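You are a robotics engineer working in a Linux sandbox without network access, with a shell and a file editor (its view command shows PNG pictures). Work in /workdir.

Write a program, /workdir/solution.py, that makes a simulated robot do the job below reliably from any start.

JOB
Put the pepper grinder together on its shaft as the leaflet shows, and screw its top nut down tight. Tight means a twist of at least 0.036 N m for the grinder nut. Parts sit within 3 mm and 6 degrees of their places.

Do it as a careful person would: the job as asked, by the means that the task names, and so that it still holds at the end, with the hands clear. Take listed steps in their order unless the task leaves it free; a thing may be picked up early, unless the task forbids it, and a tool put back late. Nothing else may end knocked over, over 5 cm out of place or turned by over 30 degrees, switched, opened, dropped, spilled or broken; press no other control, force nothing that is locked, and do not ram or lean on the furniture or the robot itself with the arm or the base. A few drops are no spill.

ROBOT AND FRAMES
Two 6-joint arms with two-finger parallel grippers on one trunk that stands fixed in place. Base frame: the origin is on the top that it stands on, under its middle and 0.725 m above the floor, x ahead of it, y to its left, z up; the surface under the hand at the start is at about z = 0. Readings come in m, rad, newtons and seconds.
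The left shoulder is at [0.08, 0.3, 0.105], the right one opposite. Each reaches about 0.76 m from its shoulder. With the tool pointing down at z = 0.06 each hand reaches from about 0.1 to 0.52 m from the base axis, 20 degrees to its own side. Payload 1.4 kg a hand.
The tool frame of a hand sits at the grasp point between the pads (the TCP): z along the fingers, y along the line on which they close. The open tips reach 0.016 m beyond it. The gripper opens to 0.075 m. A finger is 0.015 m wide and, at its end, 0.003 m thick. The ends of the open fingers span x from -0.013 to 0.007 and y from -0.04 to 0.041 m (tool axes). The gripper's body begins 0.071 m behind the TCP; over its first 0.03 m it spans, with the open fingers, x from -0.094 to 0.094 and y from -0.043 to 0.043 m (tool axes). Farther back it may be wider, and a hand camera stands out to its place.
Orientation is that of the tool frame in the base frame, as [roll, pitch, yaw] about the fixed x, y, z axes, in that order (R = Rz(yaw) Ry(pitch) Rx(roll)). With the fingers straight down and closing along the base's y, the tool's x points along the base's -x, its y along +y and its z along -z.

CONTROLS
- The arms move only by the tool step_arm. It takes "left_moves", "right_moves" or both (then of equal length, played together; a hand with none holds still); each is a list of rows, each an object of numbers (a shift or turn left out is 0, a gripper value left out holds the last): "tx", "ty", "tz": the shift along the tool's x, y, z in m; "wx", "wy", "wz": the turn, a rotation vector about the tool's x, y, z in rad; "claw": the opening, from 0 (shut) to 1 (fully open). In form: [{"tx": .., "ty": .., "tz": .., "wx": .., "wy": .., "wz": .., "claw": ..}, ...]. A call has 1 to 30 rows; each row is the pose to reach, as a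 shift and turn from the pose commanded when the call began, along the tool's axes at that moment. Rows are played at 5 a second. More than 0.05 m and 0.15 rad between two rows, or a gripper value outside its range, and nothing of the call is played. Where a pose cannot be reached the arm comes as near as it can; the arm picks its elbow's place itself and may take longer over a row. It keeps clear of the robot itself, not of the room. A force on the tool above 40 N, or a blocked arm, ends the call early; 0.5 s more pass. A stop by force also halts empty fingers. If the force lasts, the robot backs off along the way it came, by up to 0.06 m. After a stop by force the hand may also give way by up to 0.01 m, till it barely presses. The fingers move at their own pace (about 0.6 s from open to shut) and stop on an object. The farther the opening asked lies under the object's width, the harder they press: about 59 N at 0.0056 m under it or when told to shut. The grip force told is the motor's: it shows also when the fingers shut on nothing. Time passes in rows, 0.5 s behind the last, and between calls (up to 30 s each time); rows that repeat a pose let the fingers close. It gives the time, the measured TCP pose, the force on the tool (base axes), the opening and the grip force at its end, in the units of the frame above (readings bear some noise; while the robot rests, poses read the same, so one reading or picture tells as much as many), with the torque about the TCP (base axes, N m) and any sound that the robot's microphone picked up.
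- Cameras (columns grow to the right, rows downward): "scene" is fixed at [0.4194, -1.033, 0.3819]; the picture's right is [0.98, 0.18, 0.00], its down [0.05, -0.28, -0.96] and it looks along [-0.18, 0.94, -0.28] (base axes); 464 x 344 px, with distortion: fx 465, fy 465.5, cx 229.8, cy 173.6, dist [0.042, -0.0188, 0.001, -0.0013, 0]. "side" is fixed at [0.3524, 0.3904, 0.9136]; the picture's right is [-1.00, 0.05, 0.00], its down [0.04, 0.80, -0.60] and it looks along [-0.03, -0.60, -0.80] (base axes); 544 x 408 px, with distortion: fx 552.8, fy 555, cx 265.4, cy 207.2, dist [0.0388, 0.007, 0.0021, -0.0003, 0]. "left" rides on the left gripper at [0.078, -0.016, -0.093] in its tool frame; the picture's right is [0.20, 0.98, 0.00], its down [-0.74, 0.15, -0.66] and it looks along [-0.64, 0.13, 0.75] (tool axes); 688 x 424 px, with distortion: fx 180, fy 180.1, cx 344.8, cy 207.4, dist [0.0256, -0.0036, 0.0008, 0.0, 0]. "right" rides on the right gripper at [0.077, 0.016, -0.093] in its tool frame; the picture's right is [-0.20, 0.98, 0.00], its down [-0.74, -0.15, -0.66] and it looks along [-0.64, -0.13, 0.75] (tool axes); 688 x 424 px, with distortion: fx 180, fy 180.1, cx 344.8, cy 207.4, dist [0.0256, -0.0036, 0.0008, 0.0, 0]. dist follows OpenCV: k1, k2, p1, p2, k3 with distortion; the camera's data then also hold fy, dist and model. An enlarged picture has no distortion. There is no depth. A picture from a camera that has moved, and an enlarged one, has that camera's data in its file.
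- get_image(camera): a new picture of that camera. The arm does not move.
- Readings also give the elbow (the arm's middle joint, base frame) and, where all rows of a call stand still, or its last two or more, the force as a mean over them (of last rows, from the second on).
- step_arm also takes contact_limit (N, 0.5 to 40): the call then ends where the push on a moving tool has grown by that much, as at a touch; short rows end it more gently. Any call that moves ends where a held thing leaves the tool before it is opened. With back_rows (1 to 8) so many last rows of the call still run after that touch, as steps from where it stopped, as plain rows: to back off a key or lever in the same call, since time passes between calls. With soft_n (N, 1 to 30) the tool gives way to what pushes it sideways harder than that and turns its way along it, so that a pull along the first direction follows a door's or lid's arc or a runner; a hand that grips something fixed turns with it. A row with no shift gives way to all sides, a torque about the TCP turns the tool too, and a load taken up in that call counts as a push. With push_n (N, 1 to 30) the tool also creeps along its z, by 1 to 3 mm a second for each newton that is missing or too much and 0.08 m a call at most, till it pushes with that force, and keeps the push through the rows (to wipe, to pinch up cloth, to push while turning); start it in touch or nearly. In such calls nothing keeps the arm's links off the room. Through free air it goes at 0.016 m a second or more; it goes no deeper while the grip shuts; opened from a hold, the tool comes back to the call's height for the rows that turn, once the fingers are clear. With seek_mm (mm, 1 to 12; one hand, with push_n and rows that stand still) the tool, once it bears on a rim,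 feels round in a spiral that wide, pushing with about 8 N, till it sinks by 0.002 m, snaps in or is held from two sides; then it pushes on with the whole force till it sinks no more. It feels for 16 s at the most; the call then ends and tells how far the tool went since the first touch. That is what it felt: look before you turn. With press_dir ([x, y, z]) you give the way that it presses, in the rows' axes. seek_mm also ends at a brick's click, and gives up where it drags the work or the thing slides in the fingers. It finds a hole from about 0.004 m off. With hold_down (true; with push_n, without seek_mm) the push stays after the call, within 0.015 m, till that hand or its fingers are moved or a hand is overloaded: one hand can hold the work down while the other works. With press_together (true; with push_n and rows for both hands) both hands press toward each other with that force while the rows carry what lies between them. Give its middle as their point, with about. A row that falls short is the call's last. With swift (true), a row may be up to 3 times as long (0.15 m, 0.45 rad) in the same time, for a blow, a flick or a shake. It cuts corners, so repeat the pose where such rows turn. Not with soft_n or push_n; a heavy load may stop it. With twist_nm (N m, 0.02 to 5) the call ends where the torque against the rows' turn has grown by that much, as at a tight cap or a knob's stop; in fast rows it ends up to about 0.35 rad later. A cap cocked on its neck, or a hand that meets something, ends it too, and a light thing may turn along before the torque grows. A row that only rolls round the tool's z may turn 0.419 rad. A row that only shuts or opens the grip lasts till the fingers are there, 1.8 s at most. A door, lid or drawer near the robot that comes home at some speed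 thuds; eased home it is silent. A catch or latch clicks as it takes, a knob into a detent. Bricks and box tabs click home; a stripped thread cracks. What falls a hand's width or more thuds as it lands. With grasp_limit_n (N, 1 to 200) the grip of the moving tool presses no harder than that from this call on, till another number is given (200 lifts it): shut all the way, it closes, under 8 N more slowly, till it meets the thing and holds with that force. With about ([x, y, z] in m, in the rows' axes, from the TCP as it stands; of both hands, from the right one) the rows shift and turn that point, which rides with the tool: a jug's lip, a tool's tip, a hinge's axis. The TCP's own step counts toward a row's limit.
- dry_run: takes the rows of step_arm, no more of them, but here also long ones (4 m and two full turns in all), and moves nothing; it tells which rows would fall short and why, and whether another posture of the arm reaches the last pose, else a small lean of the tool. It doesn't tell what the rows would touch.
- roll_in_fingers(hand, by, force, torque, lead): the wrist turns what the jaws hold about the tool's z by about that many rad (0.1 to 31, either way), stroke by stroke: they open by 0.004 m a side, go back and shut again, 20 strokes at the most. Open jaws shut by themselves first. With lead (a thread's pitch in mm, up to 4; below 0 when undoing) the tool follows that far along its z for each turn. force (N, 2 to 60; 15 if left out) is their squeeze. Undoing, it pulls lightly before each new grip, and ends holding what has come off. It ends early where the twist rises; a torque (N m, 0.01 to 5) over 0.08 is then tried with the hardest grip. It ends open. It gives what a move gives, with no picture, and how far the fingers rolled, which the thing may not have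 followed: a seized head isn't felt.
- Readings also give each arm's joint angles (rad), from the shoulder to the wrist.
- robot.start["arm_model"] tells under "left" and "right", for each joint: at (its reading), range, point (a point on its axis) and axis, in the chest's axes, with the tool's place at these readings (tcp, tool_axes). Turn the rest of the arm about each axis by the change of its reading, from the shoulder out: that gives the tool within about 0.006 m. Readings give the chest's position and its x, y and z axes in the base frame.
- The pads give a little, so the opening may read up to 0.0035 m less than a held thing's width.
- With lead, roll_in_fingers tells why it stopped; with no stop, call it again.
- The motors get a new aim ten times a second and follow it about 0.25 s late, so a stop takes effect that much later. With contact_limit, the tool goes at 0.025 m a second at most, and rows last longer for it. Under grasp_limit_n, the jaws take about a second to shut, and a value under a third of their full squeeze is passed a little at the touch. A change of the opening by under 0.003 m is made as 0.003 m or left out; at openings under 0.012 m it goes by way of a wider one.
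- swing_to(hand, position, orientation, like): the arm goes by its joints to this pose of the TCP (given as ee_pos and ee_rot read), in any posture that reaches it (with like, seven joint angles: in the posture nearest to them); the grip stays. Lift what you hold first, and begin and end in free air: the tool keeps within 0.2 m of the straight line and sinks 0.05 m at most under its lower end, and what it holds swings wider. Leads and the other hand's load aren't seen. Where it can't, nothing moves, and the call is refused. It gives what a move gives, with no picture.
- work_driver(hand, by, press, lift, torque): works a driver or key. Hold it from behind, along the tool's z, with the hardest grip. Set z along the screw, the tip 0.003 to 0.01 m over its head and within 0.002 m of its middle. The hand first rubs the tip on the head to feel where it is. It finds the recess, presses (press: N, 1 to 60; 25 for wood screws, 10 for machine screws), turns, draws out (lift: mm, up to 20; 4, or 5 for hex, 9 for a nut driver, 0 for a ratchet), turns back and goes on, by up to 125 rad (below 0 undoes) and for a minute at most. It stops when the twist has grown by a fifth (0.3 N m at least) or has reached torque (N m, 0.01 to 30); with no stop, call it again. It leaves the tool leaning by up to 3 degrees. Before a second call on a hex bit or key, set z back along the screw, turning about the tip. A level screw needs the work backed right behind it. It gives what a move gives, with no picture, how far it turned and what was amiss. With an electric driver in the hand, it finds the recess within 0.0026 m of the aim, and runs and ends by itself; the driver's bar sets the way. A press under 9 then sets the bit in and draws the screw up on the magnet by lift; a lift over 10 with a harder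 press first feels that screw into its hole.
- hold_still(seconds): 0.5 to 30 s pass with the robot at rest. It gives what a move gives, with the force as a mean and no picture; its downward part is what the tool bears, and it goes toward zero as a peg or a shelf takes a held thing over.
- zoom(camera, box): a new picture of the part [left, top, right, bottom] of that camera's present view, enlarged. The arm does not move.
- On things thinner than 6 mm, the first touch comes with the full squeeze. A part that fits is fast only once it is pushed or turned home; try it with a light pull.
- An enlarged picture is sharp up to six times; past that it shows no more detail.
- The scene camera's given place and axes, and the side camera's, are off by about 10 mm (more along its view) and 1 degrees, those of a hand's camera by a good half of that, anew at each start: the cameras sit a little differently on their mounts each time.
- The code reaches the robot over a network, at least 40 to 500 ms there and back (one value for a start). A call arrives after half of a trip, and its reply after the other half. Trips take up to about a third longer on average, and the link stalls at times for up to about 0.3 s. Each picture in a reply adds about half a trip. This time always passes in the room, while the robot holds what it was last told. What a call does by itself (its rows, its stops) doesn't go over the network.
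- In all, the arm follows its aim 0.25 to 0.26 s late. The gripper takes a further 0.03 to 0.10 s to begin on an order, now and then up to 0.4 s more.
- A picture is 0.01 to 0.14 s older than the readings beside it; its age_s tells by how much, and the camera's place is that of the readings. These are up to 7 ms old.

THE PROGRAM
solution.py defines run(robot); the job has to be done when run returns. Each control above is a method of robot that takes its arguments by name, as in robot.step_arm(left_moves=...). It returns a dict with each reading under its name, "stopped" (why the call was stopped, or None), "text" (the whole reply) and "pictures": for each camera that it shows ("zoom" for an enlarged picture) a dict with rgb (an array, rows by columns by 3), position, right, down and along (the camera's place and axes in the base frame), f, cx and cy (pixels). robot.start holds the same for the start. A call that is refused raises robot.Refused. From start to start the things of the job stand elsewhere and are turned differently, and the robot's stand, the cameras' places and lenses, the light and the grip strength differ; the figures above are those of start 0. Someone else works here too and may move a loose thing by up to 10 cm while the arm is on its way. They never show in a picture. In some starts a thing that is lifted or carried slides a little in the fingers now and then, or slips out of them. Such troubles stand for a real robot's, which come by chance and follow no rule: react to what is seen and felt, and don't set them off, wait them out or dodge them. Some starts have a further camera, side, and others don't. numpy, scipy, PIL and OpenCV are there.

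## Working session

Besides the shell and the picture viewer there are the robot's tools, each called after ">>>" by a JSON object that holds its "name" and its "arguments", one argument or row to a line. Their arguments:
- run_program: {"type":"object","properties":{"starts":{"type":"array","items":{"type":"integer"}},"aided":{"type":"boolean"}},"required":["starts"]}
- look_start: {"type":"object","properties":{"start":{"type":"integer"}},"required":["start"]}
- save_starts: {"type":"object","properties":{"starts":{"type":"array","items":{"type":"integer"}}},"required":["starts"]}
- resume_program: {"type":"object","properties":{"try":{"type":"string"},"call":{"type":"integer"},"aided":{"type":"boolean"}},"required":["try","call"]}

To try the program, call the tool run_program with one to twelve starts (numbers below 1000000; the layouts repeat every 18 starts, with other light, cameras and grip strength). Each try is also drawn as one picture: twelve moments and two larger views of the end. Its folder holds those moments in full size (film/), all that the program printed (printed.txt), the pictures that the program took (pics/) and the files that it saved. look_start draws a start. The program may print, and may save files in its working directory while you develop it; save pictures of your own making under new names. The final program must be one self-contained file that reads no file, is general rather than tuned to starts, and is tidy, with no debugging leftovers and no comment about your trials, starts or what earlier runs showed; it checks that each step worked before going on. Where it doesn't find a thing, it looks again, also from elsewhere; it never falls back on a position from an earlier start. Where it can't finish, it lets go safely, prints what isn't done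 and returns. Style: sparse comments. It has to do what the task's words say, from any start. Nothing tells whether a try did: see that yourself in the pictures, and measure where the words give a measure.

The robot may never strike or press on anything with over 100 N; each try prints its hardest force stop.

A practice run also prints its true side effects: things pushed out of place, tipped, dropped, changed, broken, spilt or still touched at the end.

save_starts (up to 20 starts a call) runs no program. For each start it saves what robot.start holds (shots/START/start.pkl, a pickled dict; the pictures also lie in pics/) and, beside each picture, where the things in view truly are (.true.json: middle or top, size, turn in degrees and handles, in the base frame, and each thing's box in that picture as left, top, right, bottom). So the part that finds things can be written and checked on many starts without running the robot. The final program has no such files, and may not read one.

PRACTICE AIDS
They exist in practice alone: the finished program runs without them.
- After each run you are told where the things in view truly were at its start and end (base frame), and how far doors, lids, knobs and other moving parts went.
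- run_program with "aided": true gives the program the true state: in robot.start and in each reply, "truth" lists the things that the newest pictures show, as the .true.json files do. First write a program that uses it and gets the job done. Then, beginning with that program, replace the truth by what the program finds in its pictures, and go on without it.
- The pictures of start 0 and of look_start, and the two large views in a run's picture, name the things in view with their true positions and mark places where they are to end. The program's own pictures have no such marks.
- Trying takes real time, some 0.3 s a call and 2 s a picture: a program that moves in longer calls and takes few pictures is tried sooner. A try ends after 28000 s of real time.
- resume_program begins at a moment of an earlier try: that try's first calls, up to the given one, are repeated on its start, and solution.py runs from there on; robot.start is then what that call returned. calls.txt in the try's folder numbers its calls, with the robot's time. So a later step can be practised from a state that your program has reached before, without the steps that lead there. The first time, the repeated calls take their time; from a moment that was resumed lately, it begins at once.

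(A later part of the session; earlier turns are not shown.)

```bash
cd /workdir && cat dev/src/f_space.py dev/src/g0_board.py dev/src/g1_find.py
```

```text
POST = Balls(np.array([(0, 0, 0.02), (-0.005, 0, 0.07)] + [(-0.2 * z, 0, z) for z in np.arange(0.12, 0.7, 0.04)]),
             np.array([0.06, 0.05] + [0.035] * 15))
ARM_BASE = Hull(box((-0.05, 0.05), (-0.112, 0.112), (-0.001, 0.006)) + box((-0.05, 0.05), (-0.05, 0.05), (0.12,)))


class Space:
    """What one arm has to keep clear of: bodies, each with the room it is given, a floor and two sides."""

    def __init__(self, arm, bodies, floor, sides, width, load):
        self.arm, self.bodies, self.floor, self.sides = arm, bodies, floor, sides
        self.width, self.load = width, load

    def gaps(self, q, snug=1.0):
        """For each posture, the gap to each thing; those to the floor and to bodies without room count snug times."""
        q = np.atleast_2d(q)
        if len(q) > 300:
            return np.vstack([self.gaps(q[k:k + 300], snug) for k in range(0, len(q), 300)])
        centres, radii = self.arm.balls(q, self.width)
        if self.load is not None:
            inside = np.linspace(-1, 1, 3) * max(self.load.shape.height / 2 - self.load.shape.radius / 2, 0)
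            held = apply(self.arm.tool_at(q) @ self.load.T, inside[:, None] * UP)
            centres, radii = np.concatenate([centres, held], 1), np.r_[radii, [1.15 * self.load.shape.radius] * 3]
        own = np.linalg.norm(centres[:, :ROOT_BALLS, None] - centres[:, None, ARM_BALLS::4], axis=3)
        gaps = [((centres[..., 2] - radii)[:, ROOT_BALLS + 1:].min(1) - self.floor) * snug,
                (np.minimum(centres[..., 1] - self.sides[0], self.sides[1] - centres[..., 1]) - radii).min(1),
                (own - radii[:ROOT_BALLS, None] - radii[ARM_BALLS::4]).min((1, 2)) - 0.02]
        for body, room in self.bodies:
            gap = (body.shape.distance(apply(inv(body.T), centres[:, 2:])) - radii[2:]).min(1)
            gaps.append(gap - room if room else gap * snug)
        return np.array(gaps).T

    def clearance(self, q, snug=1.0):
        return self.gaps(q, snug).min(1)

    def open_between(self, a, b, margin):
        """Whether the joint-space line is clear; near its ends it may be as tight as they are."""
        count = int(np.abs(b - a).max() / 0.03) + 3
        gaps = self.gaps(np.linspace(a, b, count))
        run = np.linspace(0, np.abs(b - a).max(), count)[:, None] * 0.05
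        return bool((gaps >= np.minimum(np.minimum(gaps[0] + run, gaps[-1] + run[::-1]) - 1.5 * MM, margin)).all())

    def route(self, goal, margin):
        """Joint-space corners from the arm's posture to the goal, or None."""
        start = self.arm.q
        if self.arm.slack(goal) < 0 or self.clearance(goal)[0] < -2 * MM:
            return None
        if self.open_between(start, goal, margin):
            return [goal]
        random = np.random.default_rng(0)
        low = np.minimum(start, goal) - [0.7, 1.0, 0.8, 0.7, 0.4, 0.6]
        high = np.maximum(start, goal) + [0.7, 0.2, 0.6, 0.3, 0.4, 0.6]
        near = [q + random.normal(0, 0.2, (60, 6)) - [0, 0.2, 0, 0, 0, 0] for q in (start, goal)]
        lifted = [q - [0, up, 0, 0, 0, 0] for q in (start, goal) for up in (0.15, 0.3, 0.5)]
        stops = np.vstack(near + lifted + [random.uniform(low, high, (160, 6))])
        stops = stops[self.arm.slack(stops) > 0.03]
        stops = np.vstack([start, goal, stops[self.clearance(stops) > margin]])
        length = np.linalg.norm((stops[:, None] - stops) * [1, 1, 1, 0.7, 0.6, 0.4], axis=2) + 0.15
        checked = set()
        for _ in range(400):
            cost, before = csgraph.dijkstra(length, indices=1, return_predecessors=True)
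            if not np.isfinite(cost[0]):
                break
            corners = [0]
            while corners[-1] != 1:
                corners.append(before[corners[-1]])
            for leg in zip(corners, corners[1:]):
                if leg not in checked and not self.open_between(*stops[list(leg)], margin):
                    length[leg] = length[leg[::-1]] = 0
                    break
                checked.add(leg)
            else:
                return list(stops[corners[1:]])
        return None


def grid(xs, ys, z=0.0):
    return np.dstack([*np.meshgrid(xs, ys), np.full((len(ys), len(xs)), z)])


def is_green(colours):
    return (colours[..., 0] > 0) & (colours[..., 0] + colours[..., 1] > 0.2) & (colours[..., 2] > 3.6)


def is_wood(colours):
    return (colours[..., 0] < -0.08) & (colours[..., 1] > 0.2)


def is_paper(colours):
    return (np.abs(colours[..., :2]).sum(-1) < 0.2) & (colours[..., 2] > 4.6)


def find_board(views):
    """The board, from the green that these views show; their cameras are corrected with it."""
    cell = 0.005
    points = grid(np.arange(-0.1, 1.0, cell), np.arange(-0.75, 0.75, cell), BOARD_TOP)
    votes = np.zeros(points.shape[:2], np.float32)
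    for view in views:
        colours = view.colours(points)
        seen = view.unblocked(points.reshape(-1, 3), view.blockers).reshape(votes.shape)
        votes += seen * (1.1 * is_green(colours) - 0.9 * is_wood(colours) - 0.1)
    span = np.arange(-66, 67) * cell
    best = (-np.inf, None)
    for turn in np.arange(-90, 90, 2) * DEG:
        outside = (np.abs(grid(span, span) @ about(2, turn))[..., :2] - BOARD_HALF).max(2)
        kernel = np.where(outside < 0, 1, -0.5 * (outside < 0.05)).astype(np.float32)
        score = cv2.filter2D(np.clip(votes, -1.5, 1.5), -1, kernel, borderType=cv2.BORDER_CONSTANT)
        if score.max() > best[0]:
            best = (score.max(), pose(about(2, turn), points.reshape(-1, 3)[score.argmax()] * [1, 1, 0]))
    board = Estimate(best[1], spread(0.015, 0.015, 0, 0, 0, 3 * DEG), BOARD)
    fit(views, [board], (30, 24, 18, 14, 10, 7, 5, 3, 2, 2))
    return Estimate(board.T, None, BOARD)


def find_leaflet(views, board):
    """The leaflet, which stands by one of the board's sides and faces it."""
    steps = np.array(box(np.arange(-0.12, 0.121, 0.005), np.arange(0.01, 0.071, 0.005), np.arange(-6, 7) * DEG))
    moves = pose(about(2, steps[:, 2]), steps * [1, 1, 0])
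    sheet = np.array([(x, 0.146 * up, 0.265 * up) for x in np.linspace(-0.2, 0.2, 9) for up in np.linspace(0.1, 0.9, 5)])
    best = (-np.inf, None)
    for k in range(4):
        side = board.T @ pose(about(2, k * np.pi / 2)) @ pose(p=[0, BOARD_HALF[1 - k % 2], 0])
        guess, score = Estimate(side @ pose(p=[0, 0.04, 0]), None, SHEET), np.zeros(len(moves))
        for view in views:
            points, _, normals = view.outline(guess, gap=8)
            if len(points):
                moved = apply(side @ moves @ inv(guess.T), points)
                score += view.clarity(view.project(moved), normals).sum(1) / max(len(points), 40)
            moved = apply(side @ moves, sheet)
            seen = view.unblocked(apply(guess.T, sheet), view.blockers)
            colours = view.colours(moved)
            score += (seen * (1.0 * is_paper(colours) - is_wood(colours) - is_green(colours))).mean(1)
        if score.max() > best[0]:
            best = (score.max(), side @ moves[score.argmax()])
    return Estimate(best[1], spread(0.01, 0.01, 0, 0, 0, 2 * DEG), SHEET)


# Colours (see View.colours) relative to the board's, and how much they vary.
TINTS = dict(
    board=((0, 0, 0), (0.04, 0.05, 0.17)), table=((-0.43, 0.3, -0.2), (0.045, 0.14, 0.2)),
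    cone=((-0.15, -0.2, 0.32), (0.04, 0.05, 0.14)), ring=((-0.13, -0.15, -1.7), (0.1, 0.2, 0.4)),
    barrel=((-0.64, 0.6, -1.1), (0.08, 0.25, 0.25)), guide=((-0.69, 0.9, -0.14), (0.07, 0.35, 0.14)),
    collar=((-0.31, 1.3, -0.44), (0.06, 0.4, 0.2)), head=((-0.6, 0.25, -0.9), (0.09, 0.2, 0.2)),
    nut=((-0.17, -0.17, -0.1), (0.05, 0.08, 0.25)), foot=((-0.17, -0.19, -0.05), (0.04, 0.05, 0.2)))


def ground_level(board, points):
    return BOARD_TOP * (np.abs(apply(inv(board.T), points)[..., :2]) < BOARD_HALF).all(-1)


def board_colour(view, board):
    points = apply(board.T, grid(np.arange(-10, 11) * 0.02, np.arange(-7, 8) * 0.02, BOARD_TOP)).reshape(-1, 3)
    colours = view.colours(points)[view.unblocked(points, view.blockers)]
    colours = colours[is_green(colours)]
    return np.median(colours, 0) if len(colours) > 8 else np.array([0.14, 0.26, 5.05])


def likeness(view, board, name, points):
    """How likely the colour at each point is that of this part, and not that of the board or the table."""
    colours = view.colours(points) - board_colour(view, board)
    odds = [(1 + (((colours - usual) / vary) ** 2).sum(-1) / 6) ** -4.5 for usual, vary in
            (TINTS[name], TINTS["board"], TINTS["table"])]
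    return odds[0] / (sum(odds) + 0.02)


def spots(views, board, name, known):
    """The places where these views show a patch of the part's colour and size, and how clearly; the best first."""
    cell, shape = 0.003, DISC if name == "foot" else SHAPES[name]
    points = apply(board.T, grid(np.arange(-170, 170) * cell, np.arange(-150, 150) * cell))
    height = min(shape.radius, shape.height / 2)
    points[..., 2] = ground_level(board, points) + height
    total, weights = np.zeros(points.shape[:2]), np.full(points.shape[:2], 0.05)
    for view in views:
        sight = view.camera.at - points
        behind = (points - sight * height / sight[..., 2:] * (name == "cone"))[::2, ::2]
        seen = view.unblocked(behind.reshape(-1, 3), [*view.blockers, *known]).reshape(behind.shape[:2])
        weight = np.kron(seen, np.ones((2, 2))) * sight[..., 2] / np.linalg.norm(sight, axis=2) ** 3 / 11
        total += weight * likeness(view, board, name, points)
        weights += weight
    size = 0.7 * shape.radius / cell
    inner, outer = (ndimage.gaussian_filter(total / weights, k * size) for k in (0.7, 2))
    blobs = inner - outer
    peaks = (blobs == ndimage.maximum_filter(blobs, 11)) & (blobs > 0.04)
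    spots.debug = total / weights, blobs, weights
    order = np.argsort(-blobs[peaks])
    return points[peaks][order], blobs[peaks][order]


def directions(count):
    """Directions spread evenly over the sphere."""
    z = 1 - (2 * np.arange(count) + 1) / count
    turn = np.arange(count) * np.pi * (3 - 5 ** 0.5)
    return np.c_[np.sqrt(1 - z * z)[:, None] * np.c_[np.cos(turn), np.sin(turn)], z]


RESTS = np.array([UP, -UP] + [heading(a) for a in np.arange(24) * 15 * DEG])
ALIKE_ENDS = ("ring", "collar")


def depth_of(shape, axis):
    """How far a part with this axis reaches below its middle."""
    return (shape.profile @ [np.hypot(axis[0], axis[1]), -axis[2]]).max()


def rest_of(board, part):
    """The pose near this one in which the part stands or lies flat, or None."""
    for axis in (UP, -UP, heading(np.arctan2(part.axis[1], part.axis[0]))):
        for level in (BOARD_TOP, 0):
            height = level + depth_of(part.shape, axis)
            if angle(axis, part.axis) < 9 * DEG and abs(part.at[2] - height) < 0.0045:
                return pose(level_frame(axis), [*part.at[:2], height])
    return None


def recognise(views, board, name, point, others):
    """The part near this point, in the pose that these close views bear out best, and how well they do."""
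    shape, cameras = SHAPES[name], [view.camera for view in views]
    small = [view.reduced(min(1, 28 / (shape.bound * view.scale(point)))) for view in views]
    level, doubt = ground_level(board, point), 0.006 + 0.3 * shape.bound
    steps = [np.arange(-reach, reach, shape.bound / 12) for reach in (2.5 * doubt, 2.5 * doubt, BOARD_TOP)]
    shifts = np.stack(np.meshgrid(*steps), -1).reshape(-1, 3)
    moves = [np.round(view.project(point + shifts) - view.project(point)).astype(int) for view in small]
    odds = np.float32(-0.008 * ((shifts / [doubt, doubt, 0.006]) ** 2).sum(1))
    guesses = []
    for k, axis in enumerate(np.r_[RESTS, directions(200)]):
        if axis[2] < -1e-6 and name in ALIKE_ENDS:
            continue
        part = Estimate(pose(level_frame(axis), [*point[:2], level + depth_of(shape, axis)]), None, shape)
        score = odds + 0.03 * (k < len(RESTS)) + (k == 0)
        for view, move in zip(small, moves):
            reach = np.abs(move).max()
            matches = cv2.dilate(view.matches(*view.outline(part, others, 2.5)[1:], reach), np.ones((3, 3)))
            score += matches[move[:, 1] + reach, move[:, 0] + reach] / len(views)
        guesses.append((score.max(), shifted(part.T, shifts[score.argmax()])))
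    tried, rated = [], []
    for _, T in sorted(guesses, key=lambda guess: -guess[0]):
        if len(rated) < 8 and all(angle(T[:3, 2], axis) > 20 * DEG for axis in tried):
            tried.append(T[:3, 2])
            part = Estimate(T, None, shape)
            for these, reaches in ((small, (3, 2, 2)), (views, (6, 4, 3, 2, 2))):
                part.cov = spread(0.004, 0.004, 0.004, [6 * DEG] * 3)
                for view, camera in zip(these, cameras):
                    view.camera = camera.copy(spread([MM] * 3, [0] * 3))
                fit(these, [part], reaches, others)
            shares, counts = np.array([support(view, part, others) for view in views]).T
            rated.append((shares @ counts / (counts.sum() + 5) - 0.04 * (rest_of(board, part) is None), part))
    for view, camera in zip(views, cameras):
        view.camera = camera
    recognise.debug = rated
    return max(rated, key=lambda pair: pair[0])[::-1]
```

```bash
cd /workdir && cat dev/src/g_scene.py dev/src/h_plan.py
```

```text
LOOK_ALIKE = dict(head="barrel", barrel="head", cone="nut", nut="cone")


def hand_poses(headings, leans):
    """Turns of the tool with its fingers leaning forward from straight down and closing level."""
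    return about(2, headings) @ about(1, np.pi - leans)


def around(body, extra):
    """The corners of a box round a body."""
    r, h = body.shape.radius + extra, body.shape.height / 2 + extra
    return apply(body.T, box((-r, r), (-r, r), (-h, h)))


class Scene:
    """What is known of the things on the table, and the looking that keeps it true."""

    def __init__(self, robot):
        self.robot = robot
        self.random = np.random.default_rng(0)
        self.arms = [Arm(robot, side) for side in ("right", "left")]
        self.board = self.leaflet = self.foot = None
        self.loose, self.stack, self.last_seen = {}, {}, {}
        self.views = []

    def begin(self):
        """Finds board and leaflet in the first pictures, then looks over the table."""
        bodies = [self.body_of(arm) for arm in self.arms] + [Estimate(np.eye(4), None, POST)]
        views = [self.view(arm, arm.camera(), arm.lens) for arm in self.arms]
        views += [View(picture, Estimate(camera_pose(picture), spread([0.015] * 3, [DEG] * 3)), bodies)
                  for name, picture in self.robot.start["pictures"].items() if name not in ("right", "left")]
        self.board = find_board(views)
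        first = [view for view in views if support(view, self.board)[0] > 0.4]
        if not first:
            raise Trouble("the board is not in sight")
        for arm, view in zip(self.arms, views):
            if view in first:
                arm.learn(view.camera)
        self.leaflet = find_leaflet(first, self.board)
        self.survey(self.area(0.07), 6)
        self.leaflet.T = find_leaflet(first + self.views, self.board).T

    # --- where things are

    def standing(self):
        return [*self.loose.values(), *self.stack.values()] + [self.foot] * (self.foot is not None)

    def missing(self):
        known = [*self.loose, *self.stack] + ["foot"] * (self.foot is not None)
        return [name for name in ("foot", "guide", "head", "barrel", "ring", "cone", "collar", "nut")
                if name not in known and SHAPES[name] not in [arm.load.shape for arm in self.arms if arm.load]]

    def forget(self, name, place):
        """Notes that a part is no longer where it was."""
        self.last_seen[name], self.views = place, []
        self.loose.pop(name, None)
        self.stack.pop(name, None)
        if name == "foot":
            self.foot = None

    def body_of(self, arm):
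        return Estimate(np.eye(4), None, Balls(*arm.balls(arm.q, arm.width, coarse=True)))

    def other(self, arm):
        return self.arms[arm is self.arms[0]]

    def post(self, arm):
        return Estimate(pose(p=arm.errors[:3]), None, POST)

    def disc(self):
        return Estimate(self.foot.T @ pose(p=[0, 0, (DISC.height - SHAFT.height) / 2]), None, DISC)

    def seat(self, name, lift=0.0):
        """The pose of a part at its place, or so much above it."""
        return self.foot.T @ pose(p=[0, 0, SEAT[name] + lift + (SHAPES[name].height - SHAFT.height) / 2])

    def area(self, beyond):
        """Points on the table, up to so far beyond the board."""
        xs, ys = (np.arange(-reach, reach + 1e-6, 0.03) for reach in BOARD_HALF + beyond)
        points = apply(self.board.T, grid(xs, ys, 0.02).reshape(-1, 3))
        return points[LEAFLET.distance(apply(inv(self.leaflet.T), points)) > 0.005]

    # --- getting about

    def space(self, arm, width=None, load=None, snug=None, without=None, floor=0.0):
        doubt = (0,) if self.arms[0].calibrated else (-0.06, 0.06)
        bodies = [(Estimate(self.leaflet.T @ pose(p=[x, 0, 0]), None, LEAFLET), 0.004) for x in doubt]
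        bodies += [(self.board, 0), (self.post(arm), 0.015), (self.body_of(self.other(arm)), 0.03)]
        bodies += [(part, 0 if part is snug else 0.003) for part in self.loose.values() if part is not without]
        bodies += [(part, 0) for part in self.stack.values() if part is not without]
        if self.foot is not None:
            bodies += [(self.disc(), 0), (Estimate(self.foot.T, None, SHAFT), 0)]
        ys = apply(self.board.T, BOARD.corners)[:, 1]
        sides = min(-0.46, ys.min() - 0.17), max(0.46, ys.max() + 0.12)
        return Space(arm, bodies, floor, sides, arm.width if width is None else width, load)

    def way(self):
        """The space for free moves: above whatever is not found yet."""
        floor = 0.15 if self.foot is None else 0.09 * bool(self.missing())
        return self.space(self.arm, load=self.arm.load, floor=floor)

    def travel(self, q, margin=0.025):
        """Takes the working arm round everything known, and over what is not, to this posture."""
        arm, space = self.arm, self.way()
        rises = arm.q - np.outer(np.arange(14) * 0.05, np.eye(6)[1])
        over = np.flatnonzero(space.gaps(rises)[:, 0] > 0.01)
        if len(over) and over[0] and space.open_between(arm.q, rises[over[0]], 0.005):
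            arm.swing(rises[over[0]])
        corners = space.route(q, margin) or space.route(q, margin / 2)
        if corners is None:
            raise Trouble("no clear way for the arm")
        for k, corner in enumerate(corners):
            if arm.swing(corner, rest=int(k == len(corners) - 1)):
                raise Trouble("the arm was stopped on its way")
            if np.abs(offset(arm.tool, arm.tool_at(corner)) / ([0.02] * 3 + [0.12] * 3)).max() > 1:
                raise Trouble("the arm fell short on its way")

    def go_to_any(self, postures, margin=0.025):
        """Goes to the first of these postures that there is a way to."""
        for q in postures[:4]:
            if self.way().route(q, margin) is not None:
                self.travel(q, margin)
                return True
        return False

    def park(self):
        """Folds the working arm up over its base."""
        arm = self.arm
        q = self.random.uniform([-1.2, -0.3, 1.2, 0.9, 0, 0], [1.2, 0.3, 2.0, 1.45, 0, 0], (300, 6))
        room = np.minimum(self.way().clearance(q), 0.05)
        away = np.linalg.norm((arm.tool_at(q)[:, :3, 3] - self.board.at) * [1, 1, 0.5], axis=1)
        if not self.go_to_any(q[np.argsort(-10 * room - away)]):
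            raise Trouble("no place to put the arm away")

    def use(self, arm):
        if arm is not self.arm:
            self.park()
            self.arm = arm
        if not arm.calibrated:
            self.survey(self.area(0.0), 5)

    # --- looking

    def picture(self, points=None):
        """A new view of the working hand's camera: the whole picture, or enlarged round these points."""
        arm, camera = self.arm, self.arm.camera()
        if points is None:
            return self.view(arm, camera, self.robot.get_image(camera=arm.side)["pictures"][arm.side])
        local, lens = apply(inv(camera.T), points), arm.lens
        flat = local[:, :2] / np.maximum(local[:, 2:], 0.02)
        bulge = 1 + lens["dist"][0] * (flat ** 2).sum(1, keepdims=True)
        pixels = [lens["cx"], lens["cy"]] + lens["f"] * flat * bulge
        size = np.array(lens["rgb"].shape[1::-1])
        half = size * np.clip((np.ptp(pixels, axis=0) / size).max(), 1 / 6, 0.9) / 2
        middle = np.clip((pixels.min(0) + pixels.max(0)) / 2, half, size - half)
        frame = [int(round(x)) for x in np.r_[middle - half, middle + half]]
        return self.view(arm, camera, self.robot.zoom(camera=arm.side, box=frame)["pictures"]["zoom"])

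    def view(self, arm, camera, picture):
        blockers = [self.body_of(self.other(arm)), self.post(arm)] + [self.leaflet] * (self.leaflet is not None)
        riders = [Estimate(inv(arm.eye()), None, gripper_shape(arm.width, 0.0006))]
        if arm.load:
            riders.append(Estimate(inv(arm.eye()) @ arm.load.T, None, arm.load.shape))
        return View(picture, camera, blockers, riders)

    def look(self):
        """Takes a whole picture and corrects the working arm by the board's edges in it."""
        view = self.picture()
        doubt = view.f[0] * np.sqrt(view.camera.cov.diagonal()[3:].max())
        fit([view], [self.board], [r for r in (30, 20, 12, 8) if r < 6 * doubt + 4] + [5, 3, 2, 2], self.standing())
        if support(view, self.board, self.standing())[0] > 0.4:
            self.arm.learn(view.camera)
        else:
            view.camera = self.arm.camera()
        return view

    def viewpoints(self, aims, ranges, margin, count):
        """Clear postures from which the camera looks at one of the aims from within these ranges."""
        arm, draw, aims = self.arm, self.random.uniform, self.random.choice(np.atleast_2d(aims), count)
        out = np.arctan2(aims[:, 1] - arm.foot[1], aims[:, 0] - arm.foot[0])
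        R = hand_poses(out + draw(-1.5, 1.5, count), draw(-0.3, 0.9, count))
        sight = unit(np.c_[draw(-0.4, 0, count), draw(-0.3, 0.3, count), np.ones(count)])
        local = arm.eye()[:3, 3] + sight * draw(*ranges, count)[:, None]
        q = arm.joints_for(pose(R, aims - (R @ local[..., None])[..., 0]))
        q = q[arm.slack(q) > 0.12]
        return q[self.way().clearance(q) > margin] if len(q) else q

    def sights(self, q, points):
        """How well each point would show from each posture: about 1 from 0.3 m straight above."""
        tools = self.arm.tool_at(q)
        eyes = apply(tools, self.arm.eye()[:3, 3])[:, None]
        x, y, z = np.moveaxis((points - eyes) @ tools[:, :3, :3], -1, 0)
        seen = (x > -0.65 * z) & (x < 0.1 * z) & (np.abs(y) < 1.1 * z)
        walls = [Estimate(self.leaflet.T, None, LEAFLET), self.body_of(self.other(self.arm))]
        tall = [Estimate(part.T, None, Balls(np.outer([-0.4, 0, 0.4], UP) * part.shape.height, part.shape.radius + 0.003))
                for part in self.standing() if part is not self.foot]
        for body in walls + tall:
            seen &= ~body.shape.hides(apply(inv(body.T), points), apply(inv(body.T), eyes))
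        distance = np.linalg.norm(points - eyes, axis=2)
        return seen * np.minimum(0.3 / distance, 1.2) ** 2 * (eyes - points)[..., 2] / distance

    def survey(self, area, count):
        """Looks over these points of the table from several sides."""
        unseen, been, self.views = np.ones(len(area)), [self.arm.q], self.views[-6:]
        for _ in range(count):
            q = self.viewpoints(area[unseen > np.median(unseen) - 1e-9], (0.22, 0.42), 0.035, 1000)[:120]
            if not len(q):
                continue
            novelty = np.min([np.linalg.norm(q - b, axis=1) for b in been], 0)
            if self.go_to_any(q[np.argsort(-(self.sights(q, area) * unseen).sum(1) * np.minimum(novelty, 1.0))], 0.03):
                been.append(self.arm.q)
                self.views.append(self.look())
                unseen *= np.exp(-1.5 * self.sights(self.arm.q[None], area)[0])
        self.arm.calibrated = True

    def close_views(self, name, point):
        """Enlarged views from two sides of what has the part's colour near this point, and where that is."""
        views, size = [], (DISC if name == "foot" else SHAPES[name]).bound
        for _ in range(2):
            q = self.viewpoints(point, (0.16, 0.45), 0.027, 2000)
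            if not len(q):
                break
            rays = self.arm.camera_at(q)[:, :3, 3] - point
            score = np.minimum(0.2 / np.linalg.norm(rays, axis=1), 1) * np.exp(-((unit(rays)[:, 2] - 0.72) / 0.3) ** 2)
            score *= (self.sights(q, point + size * directions(8) * [0.8, 0.8, 0.2]) > 0).mean(1) ** 3
            for view in views:
                score *= np.minimum(np.arccos(unit(rays) @ unit(view.camera.at - point)), 0.8)
            if not self.go_to_any(q[np.argsort(-score)]):
                break
            whole = self.look()
            places = self.spots([whole], name)
            places = places[np.linalg.norm((places - point)[:, :2], axis=1) < 0.02 + size]
            if not len(places) and not views:
                break
            self.views = self.views[-7:] + [whole]
            views.append(self.picture(point + (0.025 + size) * directions(30) + [0, 0, 0.02 * (name == "foot")]))
        return views

    def spots(self, views, name):
        known = [Estimate(self.leaflet.T, None, LEAFLET), *self.standing()]
        known += [Estimate(pose(p=arm.foot + arm.errors[:3]), None, ARM_BASE) for arm in self.arms]
        return spots(views, self.board, "barrel" if name == "foot" and "barrel" in self.stack else name, known)[0]

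    def inspect(self, name, point):
        """Looks closely at a point, and notes the part, or the one like it, if it is there."""
        views = self.close_views(name, point)
        if len(views) < 2:
            return
        if name == "foot":
            foot = Estimate(pose(p=[*point[:2], BOARD_TOP + SHAFT.height / 2]), None, SHAPES[name])
            if min([follow(view, foot, spread(0.008, 0.008, [0] * 4), self.standing()) for view in views]) > 0.4:
                self.foot = foot
            return
        others = [self.board, *self.standing()]
        found = {n: recognise(views, self.board, n, point, others) for n in (name, LOOK_ALIKE.get(name))
                 if n in self.missing()}
        name = max(found, key=lambda n: found[n][1])
        part, share = found[name]
        if share > 0.42:
            if name in ALIKE_ENDS and part.axis[2] < 0:
                part.T = part.T @ pose(about(0, np.pi))
            rest = rest_of(self.board, part)
            part.T = pose(level_frame(part.axis), part.at) if rest is None else rest
            self.loose[name] = part

    def find(self, name):
        """Looks for a part in the views at hand, then round its last place, then ever farther and with both hands."""
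        wide = self.area(0.22)
        near = wide[np.linalg.norm(wide - self.last_seen.get(name, wide[0] + 9), axis=1) < 0.14]
        busy = self.arm.load is not None
        for arm, area, count in ((self.arm, near, 0), (self.arm, near, 2), (self.arm, self.area(0.08), 5),
                                 (self.arm, wide, 8), (self.other(self.arm), wide, 6)):
            if busy and arm is not self.arm:
                break
            self.use(arm)
            self.survey(area, count * (len(area) > 0))
            for point in self.spots(self.views, name)[:3]:
                self.inspect(name, point)
                if name not in self.missing():
                    return
        raise Trouble(f"the {name} was not found")


PINCH = np.array([0.002, 0, 0.0125])
TURNS = np.arange(24) * 15 * DEG
LEANS = np.arange(-24, 24) * 7.5 * DEG
TIPPINGS = np.arange(-3, 4)


def holds(name, turns=TURNS[:, None], leans=LEANS):
    """Tool poses that pinch a part, in its frame, by turn about its axis and lean toward it."""
    R = hand_poses(turns, leans)
    return pose(R, (HELD_AT[name] - SHAPES[name].height / 2) * UP - R @ PINCH)


def backed(T, distance):
    return T @ pose(p=[0, 0, -distance])


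def opening(name):
    return min(2 * SHAPES[name].radius + 0.015, OPENING)


def standoff(name):
    return SHAPES[name].bound + 0.025


def rate(space, path):
    """How good each series of tool poses is (first axis: the series' steps); 0 if it can't be done."""
    shape, path = path.shape[1:-2], path.reshape(len(path), -1, 4, 4)
    q = space.arm.joints_for(path)
    score = np.minimum(space.arm.slack(q).min(0) - 0.06, 0.3) / 0.3
    score[np.abs(np.diff(q, axis=0)).max((0, 2), initial=0) > 1.0] = 0
    for step in q:
        good = score > 0
        if good.any():
            score[good] = np.minimum(score[good], space.clearance(step[good], snug=8) / 0.02)
    return np.maximum(score, 0).reshape(shape)


class Planner:
    """Chooses grips. A part that can't be mounted from where it lies is set down on the board and taken anew."""

    def __init__(self, scene, name):
        self.scene, self.name, self.shape = scene, name, SHAPES[name]

    def rate_tools(self, arm, tools, part):
        """Scores for coming to these tool poses with open fingers and lifting from there."""
        back, score = standoff(self.name), np.zeros(tools.shape[:-2])
        sound = (np.abs(tools[..., 2, 1]) < 0.55) & (tools[..., 2, 2] < -0.2)
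        tools = tools[sound]
        space = self.scene.space(arm, opening(self.name), snug=part, without=self.scene.loose.get(self.name))
        space.bodies.append((part, 0))
        if len(tools):
            path = np.array([tools, backed(tools, back / 2), backed(tools, back), shifted(tools, 0.04 * UP)])
            score[sound] = rate(space, path) * (1 - 0.3 * np.abs(tools[:, 2, 1]))
        return score

    def rate_grasps(self, arm, T):
        return self.rate_tools(arm, T @ holds(self.name), Estimate(T, None, self.shape))

    def rate_mounts(self, arm, grips):
        """Scores for threading the part with these tool poses in its frame, and how far it has to slide alone."""
        scene, name = self.scene, self.name
        space = scene.space(arm, opening(name), without=scene.loose.get(name, scene.stack.get(name)))
        top, leans = SHAFT.height - SEAT[name], np.arctan2(grips[..., 2, 0], grips[..., 2, 2]) % (2 * np.pi) - np.pi
        sound = np.abs(leans - 33 * DEG) < 21 * DEG
        best, slide = np.zeros(grips.shape[:-2]), np.zeros(grips.shape[:-2])
        grips = grips[sound]
        for lift in (0.012, 0.007, 0.003, 0.0) * bool(len(grips)):
            low = scene.seat(name, lift) @ grips
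            path = np.array([low, scene.seat(name, (lift + top) / 2) @ grips, scene.seat(name, top + 0.025) @ grips,
                             backed(low, self.shape.radius + 0.03)])
            score = np.zeros_like(best)
            score[sound] = rate(space, path) * (1 - 25 * lift) * (1 - 0.6 * np.abs(leans[sound] - 36 * DEG))
            slide[score > best], best = lift, np.maximum(best, score)
        return best, slide

    def free_places(self, count):
        """Places on the board, far from everything and from each other."""
        scene = self.scene
        points = apply(scene.board.T, grid(np.arange(-9, 10) * 0.02, np.arange(-5, 6) * 0.022, BOARD_TOP)).reshape(-1, 3)
        room = np.min([np.linalg.norm((points - part.at)[:, :2], axis=1) - part.shape.bound * (0.7, 1)[part is not scene.foot]
                       for part in scene.standing() if part is not scene.loose.get(self.name)], 0)
        out = np.linalg.norm(points - scene.arms[0].foot, axis=1)
        score, places = np.minimum(room - self.shape.bound - 0.015, 0.05) * (1.3 - np.abs(out - 0.3)), []
        while len(places) < count and score.max() > 0:
            places.append(points[score.argmax()])
            score = score * np.minimum(np.linalg.norm(points - places[-1], axis=1) / 0.1, 1)
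        return places

    def rests(self, stage):
        """Poses to set the part down in: upright, or, a stage farther from the shaft, lying."""
        axes = [UP] if stage == 0 else [heading(a) for a in TURNS[::2]]
        return [pose(level_frame(axis), place + depth_of(self.shape, axis) * UP)
                for place in self.free_places((14, 5)[stage]) for axis in axes]

    def stages(self, arms):
        """For no, one and two regrasps: what a grip is worth by arm and lean, and the rests that it goes by."""
        worth = np.array([self.rate_mounts(arm, holds(self.name))[0].max(0) for arm in arms])
        rests = []
        yield worth, rests
        for stage in range(2):
            before = worth
            for T in self.rests(stage):
                takes = np.array([self.rate_grasps(arm, T).max(0) for arm in arms])
                onward = 0.6 * np.minimum(takes, before).max()
                puts = np.max([np.roll(takes, k, 1) * (1 - 0.04 * k * k) for k in TIPPINGS], 0)
                worth = np.maximum(worth, np.minimum(0.6 * puts, onward))
                rests = rests + [(onward, T)] * int(onward > 0)
            yield worth, rests

    def choose_grasp(self, arms, enough):
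        """The score of the best grasp, its arm and its tool pose in the part's frame."""
        grasps = np.array([self.rate_grasps(arm, self.scene.loose[self.name].T) for arm in arms])
        for worth, _ in self.stages(arms):
            score = np.minimum(grasps, worth[:, None]) + 0.1 * grasps * worth[:, None]
            if score.max() > enough or not grasps.any():
                break
        k, turn, lean = np.unravel_index(score.argmax(), score.shape)
        return score.max(), arms[k], holds(self.name)[turn, lean]

    def choose_mount(self, arm):
        """The score of the best way to thread the held part, the tool's pose in its frame and its slide."""
        grips = pose(about(2, np.arange(72) * 5 * DEG)) @ inv(arm.load.T)
        score, slide = self.rate_mounts(arm, grips)
        best = ndimage.minimum_filter1d(score, 3, mode="wrap") + 0.2 * ndimage.uniform_filter1d(score, 13, mode="wrap")
        k = (best * (score > 0)).argmax()
        return score[k], grips[k], slide[k]

    def choose_rest(self, arm):
        """The pose to let the held part go in, leaning a little if need be, and the pose it will then rest in."""
        closing = arm.load.T[1, :3] * [1, 1, 0]
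        grip = pose(turn_between(closing, [0, 1, 0])) @ inv(arm.load.T)
        best, done = (0, None, None), 0
        for _, rests in self.stages(self.scene.arms):
            for onward, T in rests[done:]:
                turned = T @ pose(about(2, TURNS if T[2, 2] > 0.5 else np.array([0, np.pi])))[:, None]
                tipped = turned @ pose(about(1, TIPPINGS * 7.5 * DEG))
                for P in tipped.reshape(-1, 4, 4):
                    P[2, 3] = BOARD_TOP + depth_of(self.shape, P[:3, 2])
                score = self.rate_tools(arm, tipped @ grip, Estimate(T, None, self.shape)) * (1 - 0.04 * TIPPINGS ** 2)
                value = min(0.6 * score.max(), onward) + 0.1 * score.max() * onward
                if value > best[0]:
                    best = (value, tipped.reshape(-1, 4, 4)[score.argmax()] @ grip @ arm.load.T, T)
            done = len(rests)
            if best[0] > 0.08:
                break
        return best[1:]
```

```bash
cd /workdir && cat dev/xjob.py dev/exp4.py dev/exp5.py
```

```text
# ---- dev only
import pickle, time, traceback
from PIL import Image
NAMES={'cone':'grinding cone','ring':'grinding ring','barrel':'grinder barrel','guide':'shaft guide','collar':'drive collar','head':'grinder head','nut':'grinder nut','foot':'grinder foot'}
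np.set_printoptions(precision=2,suppress=True,linewidth=200)
LOG=open('log.txt','w')
def log(*a): print(*a,file=LOG,flush=True)
class Spy:
    def __init__(s,robot):
        s.r=robot; s.start=robot.start; s.Refused=robot.Refused; s.truth={t['name']:t for t in robot.start.get('truth',[])}; s.n=0; s.tag=''; s.last=robot.start; s.keep={}
    def __getattr__(s,name):
        f=getattr(s.r,name)
        def g(**kw):
            r=f(**kw); s.n+=1
            for t in r.get('truth') or []: s.truth[t['name']]=t
            if 'clock' in r: s.last=r
            if r.get('stopped'): log('   STOP',s.n,r['stopped'][:110])
            if 'sound' in r.get('text',''): log('   SOUND',s.n,[l for l in r['text'].split('\n') if 'sound' in l])
            return r
        return g
    def save(s): pickle.dump(dict(truth=s.truth,**s.keep),open('data.pkl','wb'))
def pack(v):
    pk=lambda e:(e.T,(e.shape.centres,e.shape.radii) if isinstance(e.shape,Balls) else None)
    return dict(jpg=cv2.imencode('.png',v.rgb)[1],f=v.f,c=v.c,bulge=v.bulge,T=v.camera.T,cov=v.camera.cov,riders=[(r.T,(r.shape.pieces[1].corners[:,1].min()+.0002)*2) for r in v.riders],blockers=[pk(b) for b in v.blockers])
def unpack(d):
    v=View(dict(rgb=cv2.imdecode(d['jpg'],1),f=d['f'][0],fy=d['f'][1],cx=d['c'][0]+.5,cy=d['c'][1]+.5),Estimate(d['T'],d['cov']),[Estimate(T,None,Balls(*b) if b else SHEET) for T,b in d['blockers']],[Estimate(T,None,gripper_shape(w,.0006)) for T,w in d['riders']])
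    v.bulge=d['bulge']; return v
def overlay(view,bodies,name,others=()):
    im=view.rgb.copy()
    for b in bodies:
        P,u,n=view.outline(b,(*bodies,*others),gap=6)
        if len(P)<2: continue
        s,c=view.find_edges(u,n,2,b.shape is BOARD)
        for p,ss,cc in zip(u,s,c): cv2.circle(im,tuple(np.round(p*8).astype(int)),8,(0,0,255) if cc>.3 and abs(ss)<1.2 else (255,0,0),-1,cv2.LINE_AA,3)
    Image.fromarray(im[::-1,::-1]).save(name+'.jpg',quality=88)
def to_mine(truth,board):
    b=truth['grinder board']; B=pose(about(2,b['yaw']*DEG),b['centre'][:2]+[0])
    if board.T[:3,0]@B[:3,0]<0: B=B@pose(about(2,np.pi))
    return board.T@inv(B)
def fixed_zoom(robot,cam,P,k=6):
    p=robot.start['pictures'].get(cam)
    if p is None: return
    u=View(p,Estimate(camera_pose(p))).project(np.array(P)); size=np.array(p['rgb'].shape[1::-1]); h=size/k/2; u=np.clip(u,h,size-h)
    r=robot.zoom(camera=cam,box=[int(round(x)) for x in np.r_[u-h,u+h]]); Image.fromarray(r['pictures']['zoom']['rgb']).save(f'f_{robot.n:03d}_{robot.tag}_{cam}.jpg')
def run(robot):
    robot=Spy(robot)
    try: go(robot)
    finally: robot.save()
def go(robot):
    sc=true_scene(robot); w=Work(sc); arm=sc.arms[0]; t0=time.time()
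    def ov(view,bodies,others=()): overlay(view,bodies,f'o_{robot.n:03d}_{robot.tag}',others)
    sc.align(arm,sc.view(arm,arm.camera(),arm.lens))
    been=[arm.q]
    for k in range(5):
        robot.tag=f'cal{k}'
        q=sc.viewpoints(arm,sc.board.at,(.22,.33),.05); q=q[np.argmax(np.min([np.linalg.norm(q-b,axis=1) for b in been],0)*(np.abs(q[:,5])<1.3))]; been.append(q)
        sc.travel(arm,q,.04); T0=arm.camera_at(arm.q); v=sc.look(arm); print('cal',offset(v.camera.T,T0)*[1e3,1e3,1e3,57,57,57],support(v,sc.board,sc.standing()),'dq',(arm.q-q)*1e3)
        if k==0:
            r=robot.zoom(camera=arm.side,box=[230,90,460,232]); e=arm.errors[MOUNT].copy(); arm.find_fingers(r['pictures']['zoom']); print('mount',e*1e3,arm.errors[MOUNT]*1e3)
        cam=arm.camera(); z=sc.picture(arm,cam,around(sc.foot,.005)); fit([z],[sc.foot],(8,5,3,2,2),sc.standing()); print('  foot',sc.foot.at*1e3,support(z,sc.foot,sc.standing())); ov(z,[sc.foot],sc.standing())
    for name in ORDER:
        part=sc.loose[name]; t=time.time()
        g=w.rate_grasps(arm,name,part); m,slide=w.rate_mounts(arm,name,holds(name))
        both=np.minimum(g,m.max(0))*(1-.3*np.abs(LEANS-35*DEG))*(LEANS<46*DEG); i,j=np.unravel_index(both.argmax(),both.shape)
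        print('==',name,'turn',TURNS[i]/DEG,'lean',LEANS[j]/DEG,'score',g[i,j],m[:,j].max(),'slide',slide[m[:,j].argmax(),j],'plan s',time.time()-t,'call',robot.n)
        grip=holds(name)[i,j]; back=part.shape.bound+.025
        arm.set_claw(w.opening(name))
        sc.travel(arm,arm.joints_for(backed(part.T@grip,back)))
        for stage,dist in (('hover',.0),('at',0.)):
            robot.tag=name+'_'+stage
            if stage=='hover': sc.look(arm)
            cam=arm.camera(); z=sc.picture(arm,cam,around(part,.006)); cov=cam.cov; cam.cov=None; T0=part.T
            part.cov=spread([.003,.003,.0008],[.5*DEG]*3); search(z,part,sc.standing()); fit([z],[part],(5,3,2,2),sc.standing()); ov(z,[part],sc.standing())
            print('  ',stage,part.at*1e3,'moved',(part.at-T0[:3,3])*1e3,support(z,part,sc.standing()),'truth',robot.truth[NAMES[name]]['centre'])
            part.T=pose(p=part.at)
            arm.move(part.T@grip,speed=.012,rest=1); print('     off',offset(arm.tool,part.T@grip)*1e3); arm.settle(part.T@grip); print('     off',offset(arm.tool,part.T@grip)*1e3)
        arm.set_claw(0,grasp_limit_n=20); print('   width',arm.width,arm.squeeze)
        arm.load=Estimate(inv(arm.tool)@part.T,None,part.shape); del sc.loose[name]
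        def in_hand(z,sig=.001):
            h=sc.held(arm,z.camera); h.cov=spread([sig]*3,[2*DEG]*3); cov=z.camera.cov; z.camera.cov=None
            search(z,h); fit([z],[h],(5,3,2,2,2)); z.camera.cov=cov; L=arm.eye()@inv(z.camera.T)@h.T
            print('   in hand',robot.tag,'d',(L[:3,3]-arm.load.at)*1e3,'axis',(L[:3,2]-arm.load.axis)*57,support(z,h),'sd',np.sqrt(np.diag(h.cov))*[1e3,1e3,1e3,57,57,57]); arm.load.T=L; return h
        arm.move(shifted(arm.tool,.04*UP),rest=1); robot.tag=name+'_lift'
        cam=arm.camera(); z=sc.picture(arm,cam,around(sc.held(arm,cam),.004)); h=in_hand(z); ov(z,[h])
        grips=pose(about(2,TURNS))@inv(arm.load.T); m,slide=w.rate_mounts(arm,name,grips); i=m.argmax(); top=SHAFT.height-SEAT[name]
        print('   mount',i,m[i],slide[i])
        def aim(lift):
            T=w.seat(name,lift)@grips[i]; h=T@arm.load.T; goal=w.seat(name,lift)
            return pose(turn_between(h[:3,2],goal[:3,2])@h[:3,:3],goal[:3,3])@inv(arm.load.T)
        sc.travel(arm,arm.joints_for(aim(top+.03)))
        for k,gap in enumerate((.012,.003,.003)):
            robot.tag=f'{name}_tip{k}'
            arm.move(aim(top+gap),speed=.008,rest=1); arm.settle(aim(top+gap))
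            if k==0: sc.look(arm)
            cam=arm.camera(); T0=cam.T; tip=apply(sc.foot.T,SHAFT.height/2*UP); h=sc.held(arm,cam)
            z1=sc.picture(arm,cam,np.r_[around(h,.003),[tip-.02*UP]]); z2=sc.picture(arm,cam,around(Estimate(pose(p=sc.foot.at*[1,1,0]+[0,0,.018]),None,DISC),.004))
            h=in_hand(z1); F0=sc.foot.T; FC=sc.foot.cov=sc.foot.cov+spread([5e-4,5e-4,1e-5],[1e-4]*3)
            cam.cov=cam.cov*4; search(z2,sc.foot,sc.standing()+[h]); fit([z2],[sc.foot],(4,3),sc.standing()+[h]); sc.foot.cov=FC; cam.cov=arm.camera().cov; search(z1,sc.foot,sc.standing()+[sc.held(arm,cam)]); fit([z1,z2],[sc.foot],(8,6,4,3,2,2),sc.standing()+[sc.held(arm,cam)]); arm.learn(cam); h=sc.held(arm,cam)
            print('   cam',offset(cam.T,T0)*[1e3,1e3,1e3,57,57,57],'foot',sc.foot.at*1e3,sc.foot.axis*57,support(z1,sc.foot,sc.standing()+[h]),support(z2,sc.foot,sc.standing()+[h]))
            print('   part bottom rel tip',(apply(h.T,-h.shape.height/2*UP)-apply(sc.foot.T,SHAFT.height/2*UP))*1e3,'axis',h.axis*57)
            ov(z1,[sc.foot,h],sc.standing())
            if k==0: overlay(z2,[sc.foot],f'o_{robot.n:03d}_{name}_disc',sc.standing())
            if k==2: fixed_zoom(robot,'scene',tip); fixed_zoom(robot,'side',tip)
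        low=max(top-.005,slide[i]); st=arm.move(aim(low),speed=.002,rest=1); d=offset(arm.tool,aim(low)); print('   probe',d*1e3,robot.last['right_force'])
        if d[2]>.0035: break
        low=max(top-.012,slide[i]); st=arm.move(aim(low),speed=.003,rest=2,contact_limit=12); print('   entered',st,offset(arm.tool,aim(low))*1e3,robot.last['right_force'],'call',robot.n)
        if name=='nut':
            robot.tag='nut_on'; fixed_zoom(robot,'scene',tip); sc.picture(arm,arm.camera(),around(sc.held(arm,arm.camera()),.01)); break
        if st: break
        st=arm.move(aim(slide[i]),speed=.01,rest=2,contact_limit=12); print('   down',st,offset(arm.tool,aim(slide[i]))*1e3,robot.last['right_force'])
        arm.set_claw(w.opening(name)); arm.load=None
        arm.move(backed(arm.tool,part.shape.radius+.03),rest=1); robot.tag=name+'_seated'
        sc.look(arm); cam=arm.camera(); cam.cov=None; z=sc.picture(arm,cam,around(sc.foot,.005)); sc.foot.cov=spread([.003,.003,5e-4],[1e-3]*3); tmp=sc.standing()+[Estimate(w.seat(name),None,part.shape)]; search(z,sc.foot,tmp); fit([z],[sc.foot],(5,3,2,2),tmp); ov(z,[sc.foot],tmp); print('   foot',sc.foot.at*1e3,support(z,sc.foot,tmp)); sc.foot.T=pose(p=np.r_[sc.foot.at[:2],.08]); part=sc.stack[name]=Estimate(w.seat(name),spread([.001,.001,.004],[2*DEG]*3),part.shape)
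        cam=arm.camera(); cam.cov=None; z=sc.picture(arm,cam,around(part,.012)); search(z,part,sc.standing()); fit([z],[part],(5,3,2,2),sc.standing()); ov(z,[part],sc.standing())
        print('   seated',(part.at-w.seat(name)[:3,3])*1e3,part.axis*57,support(z,part,sc.standing()),robot.truth[NAMES[name]],robot.truth['grinder foot']['centre'],'real',time.time()-t0)
def run(robot):
    robot=Spy(robot)
    try: go(robot)
    finally: robot.save()
def go(robot):
    sc,D=rebuild(robot,'/workdir/runs/011_start0/data.pkl',343); w=Work(sc); arm=sc.arms[0]
    sc.foot.T=pose(p=[.334,-.1615,.08])
    for n in ORDER[:-1]: sc.stack[n]=Estimate(w.seat(n),None,SHAPES[n])
    def ov(view,bodies,others=()): overlay(view,bodies,f'o_{robot.n:03d}_{robot.tag}',others)
    nut=Estimate(w.seat('nut',.007),None,SHAPES['nut'])
    def see(tag):
        robot.tag=tag; cam=arm.camera(); cam.cov=None; z=sc.picture(arm,cam,around(nut,.012)); nut.cov=spread([.002]*3,[1*DEG]*3); search(z,nut,sc.standing()); fit([z],[nut],(5,3,2,2),sc.standing()); ov(z,[nut],sc.standing())
        t=robot.truth['grinder nut']; f=robot.truth['grinder foot']
        print(tag,'nut',nut.at*1e3,nut.axis*57,'%.2f'%support(z,nut,sc.standing())[0],'| truth',t['centre'],t['yaw'],t['tilt'],'foot',f['centre'],f['yaw'],f['tilt'],'head',robot.truth['grinder head']['yaw'],'call',robot.n)
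    see('on')
    lean=30*DEG; R=hand_poses(np.arange(-180,181,5)*DEG,lean); grips=pose(R,.001*UP-R@PINCH)
    sco=w.rate(sc.space(arm,.028),np.array([pose(p=nut.at)@grips]*2)); ok=np.flatnonzero(sco>.6); print('range',(ok*5-180))
    T=arm.tool; c=nut.at.copy(); h0=np.arctan2(-T[0,1],T[1,1]); print('heading',h0/DEG)
    lo,hi=(ok[0]*5-180)*DEG,(ok[-1]*5-180)*DEG
    def orbit(T,c,a,dz0,dz1,step=.1):
        n=int(abs(a)/step)+1
        return arm.joints_for(np.array([pose(p=c+(dz0+(dz1-dz0)*(k+1)/n)*UP)@pose(about(2,a*(k+1)/n))@pose(p=-c)@T for k in range(n)]))
    st=arm.play(orbit(T,c,lo-h0,0,0),rest=1); print('first',st,robot.last['right_force']); see('first')
    for k in range(26):
        arm.set_claw(.028)
        G=lambda h:pose(p=nut.at)@pose(hand_poses(h,lean),.001*UP-hand_poses(h,lean)@PINCH)
        if k<2: see(f'open{k}')
        arm.play(orbit(G(lo),nut.at,hi-lo,0,0,.13),rest=1); see(f'back{k}')
        arm.settle(G(hi),within=.0007,tries=2); arm.set_claw(0,grasp_limit_n=10); T=arm.tool
        st=arm.play(orbit(T,nut.at,lo-hi,-.0015,-.002),rest=1); print('   stroke',st,robot.last['right_force'],robot.last['right_wrist_torque'],arm.width,arm.squeeze,offset(arm.tool,G(lo))*1e3)
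    arm.set_claw(.035); see('end'); arm.move(backed(arm.tool,.05)); see('clear')
```

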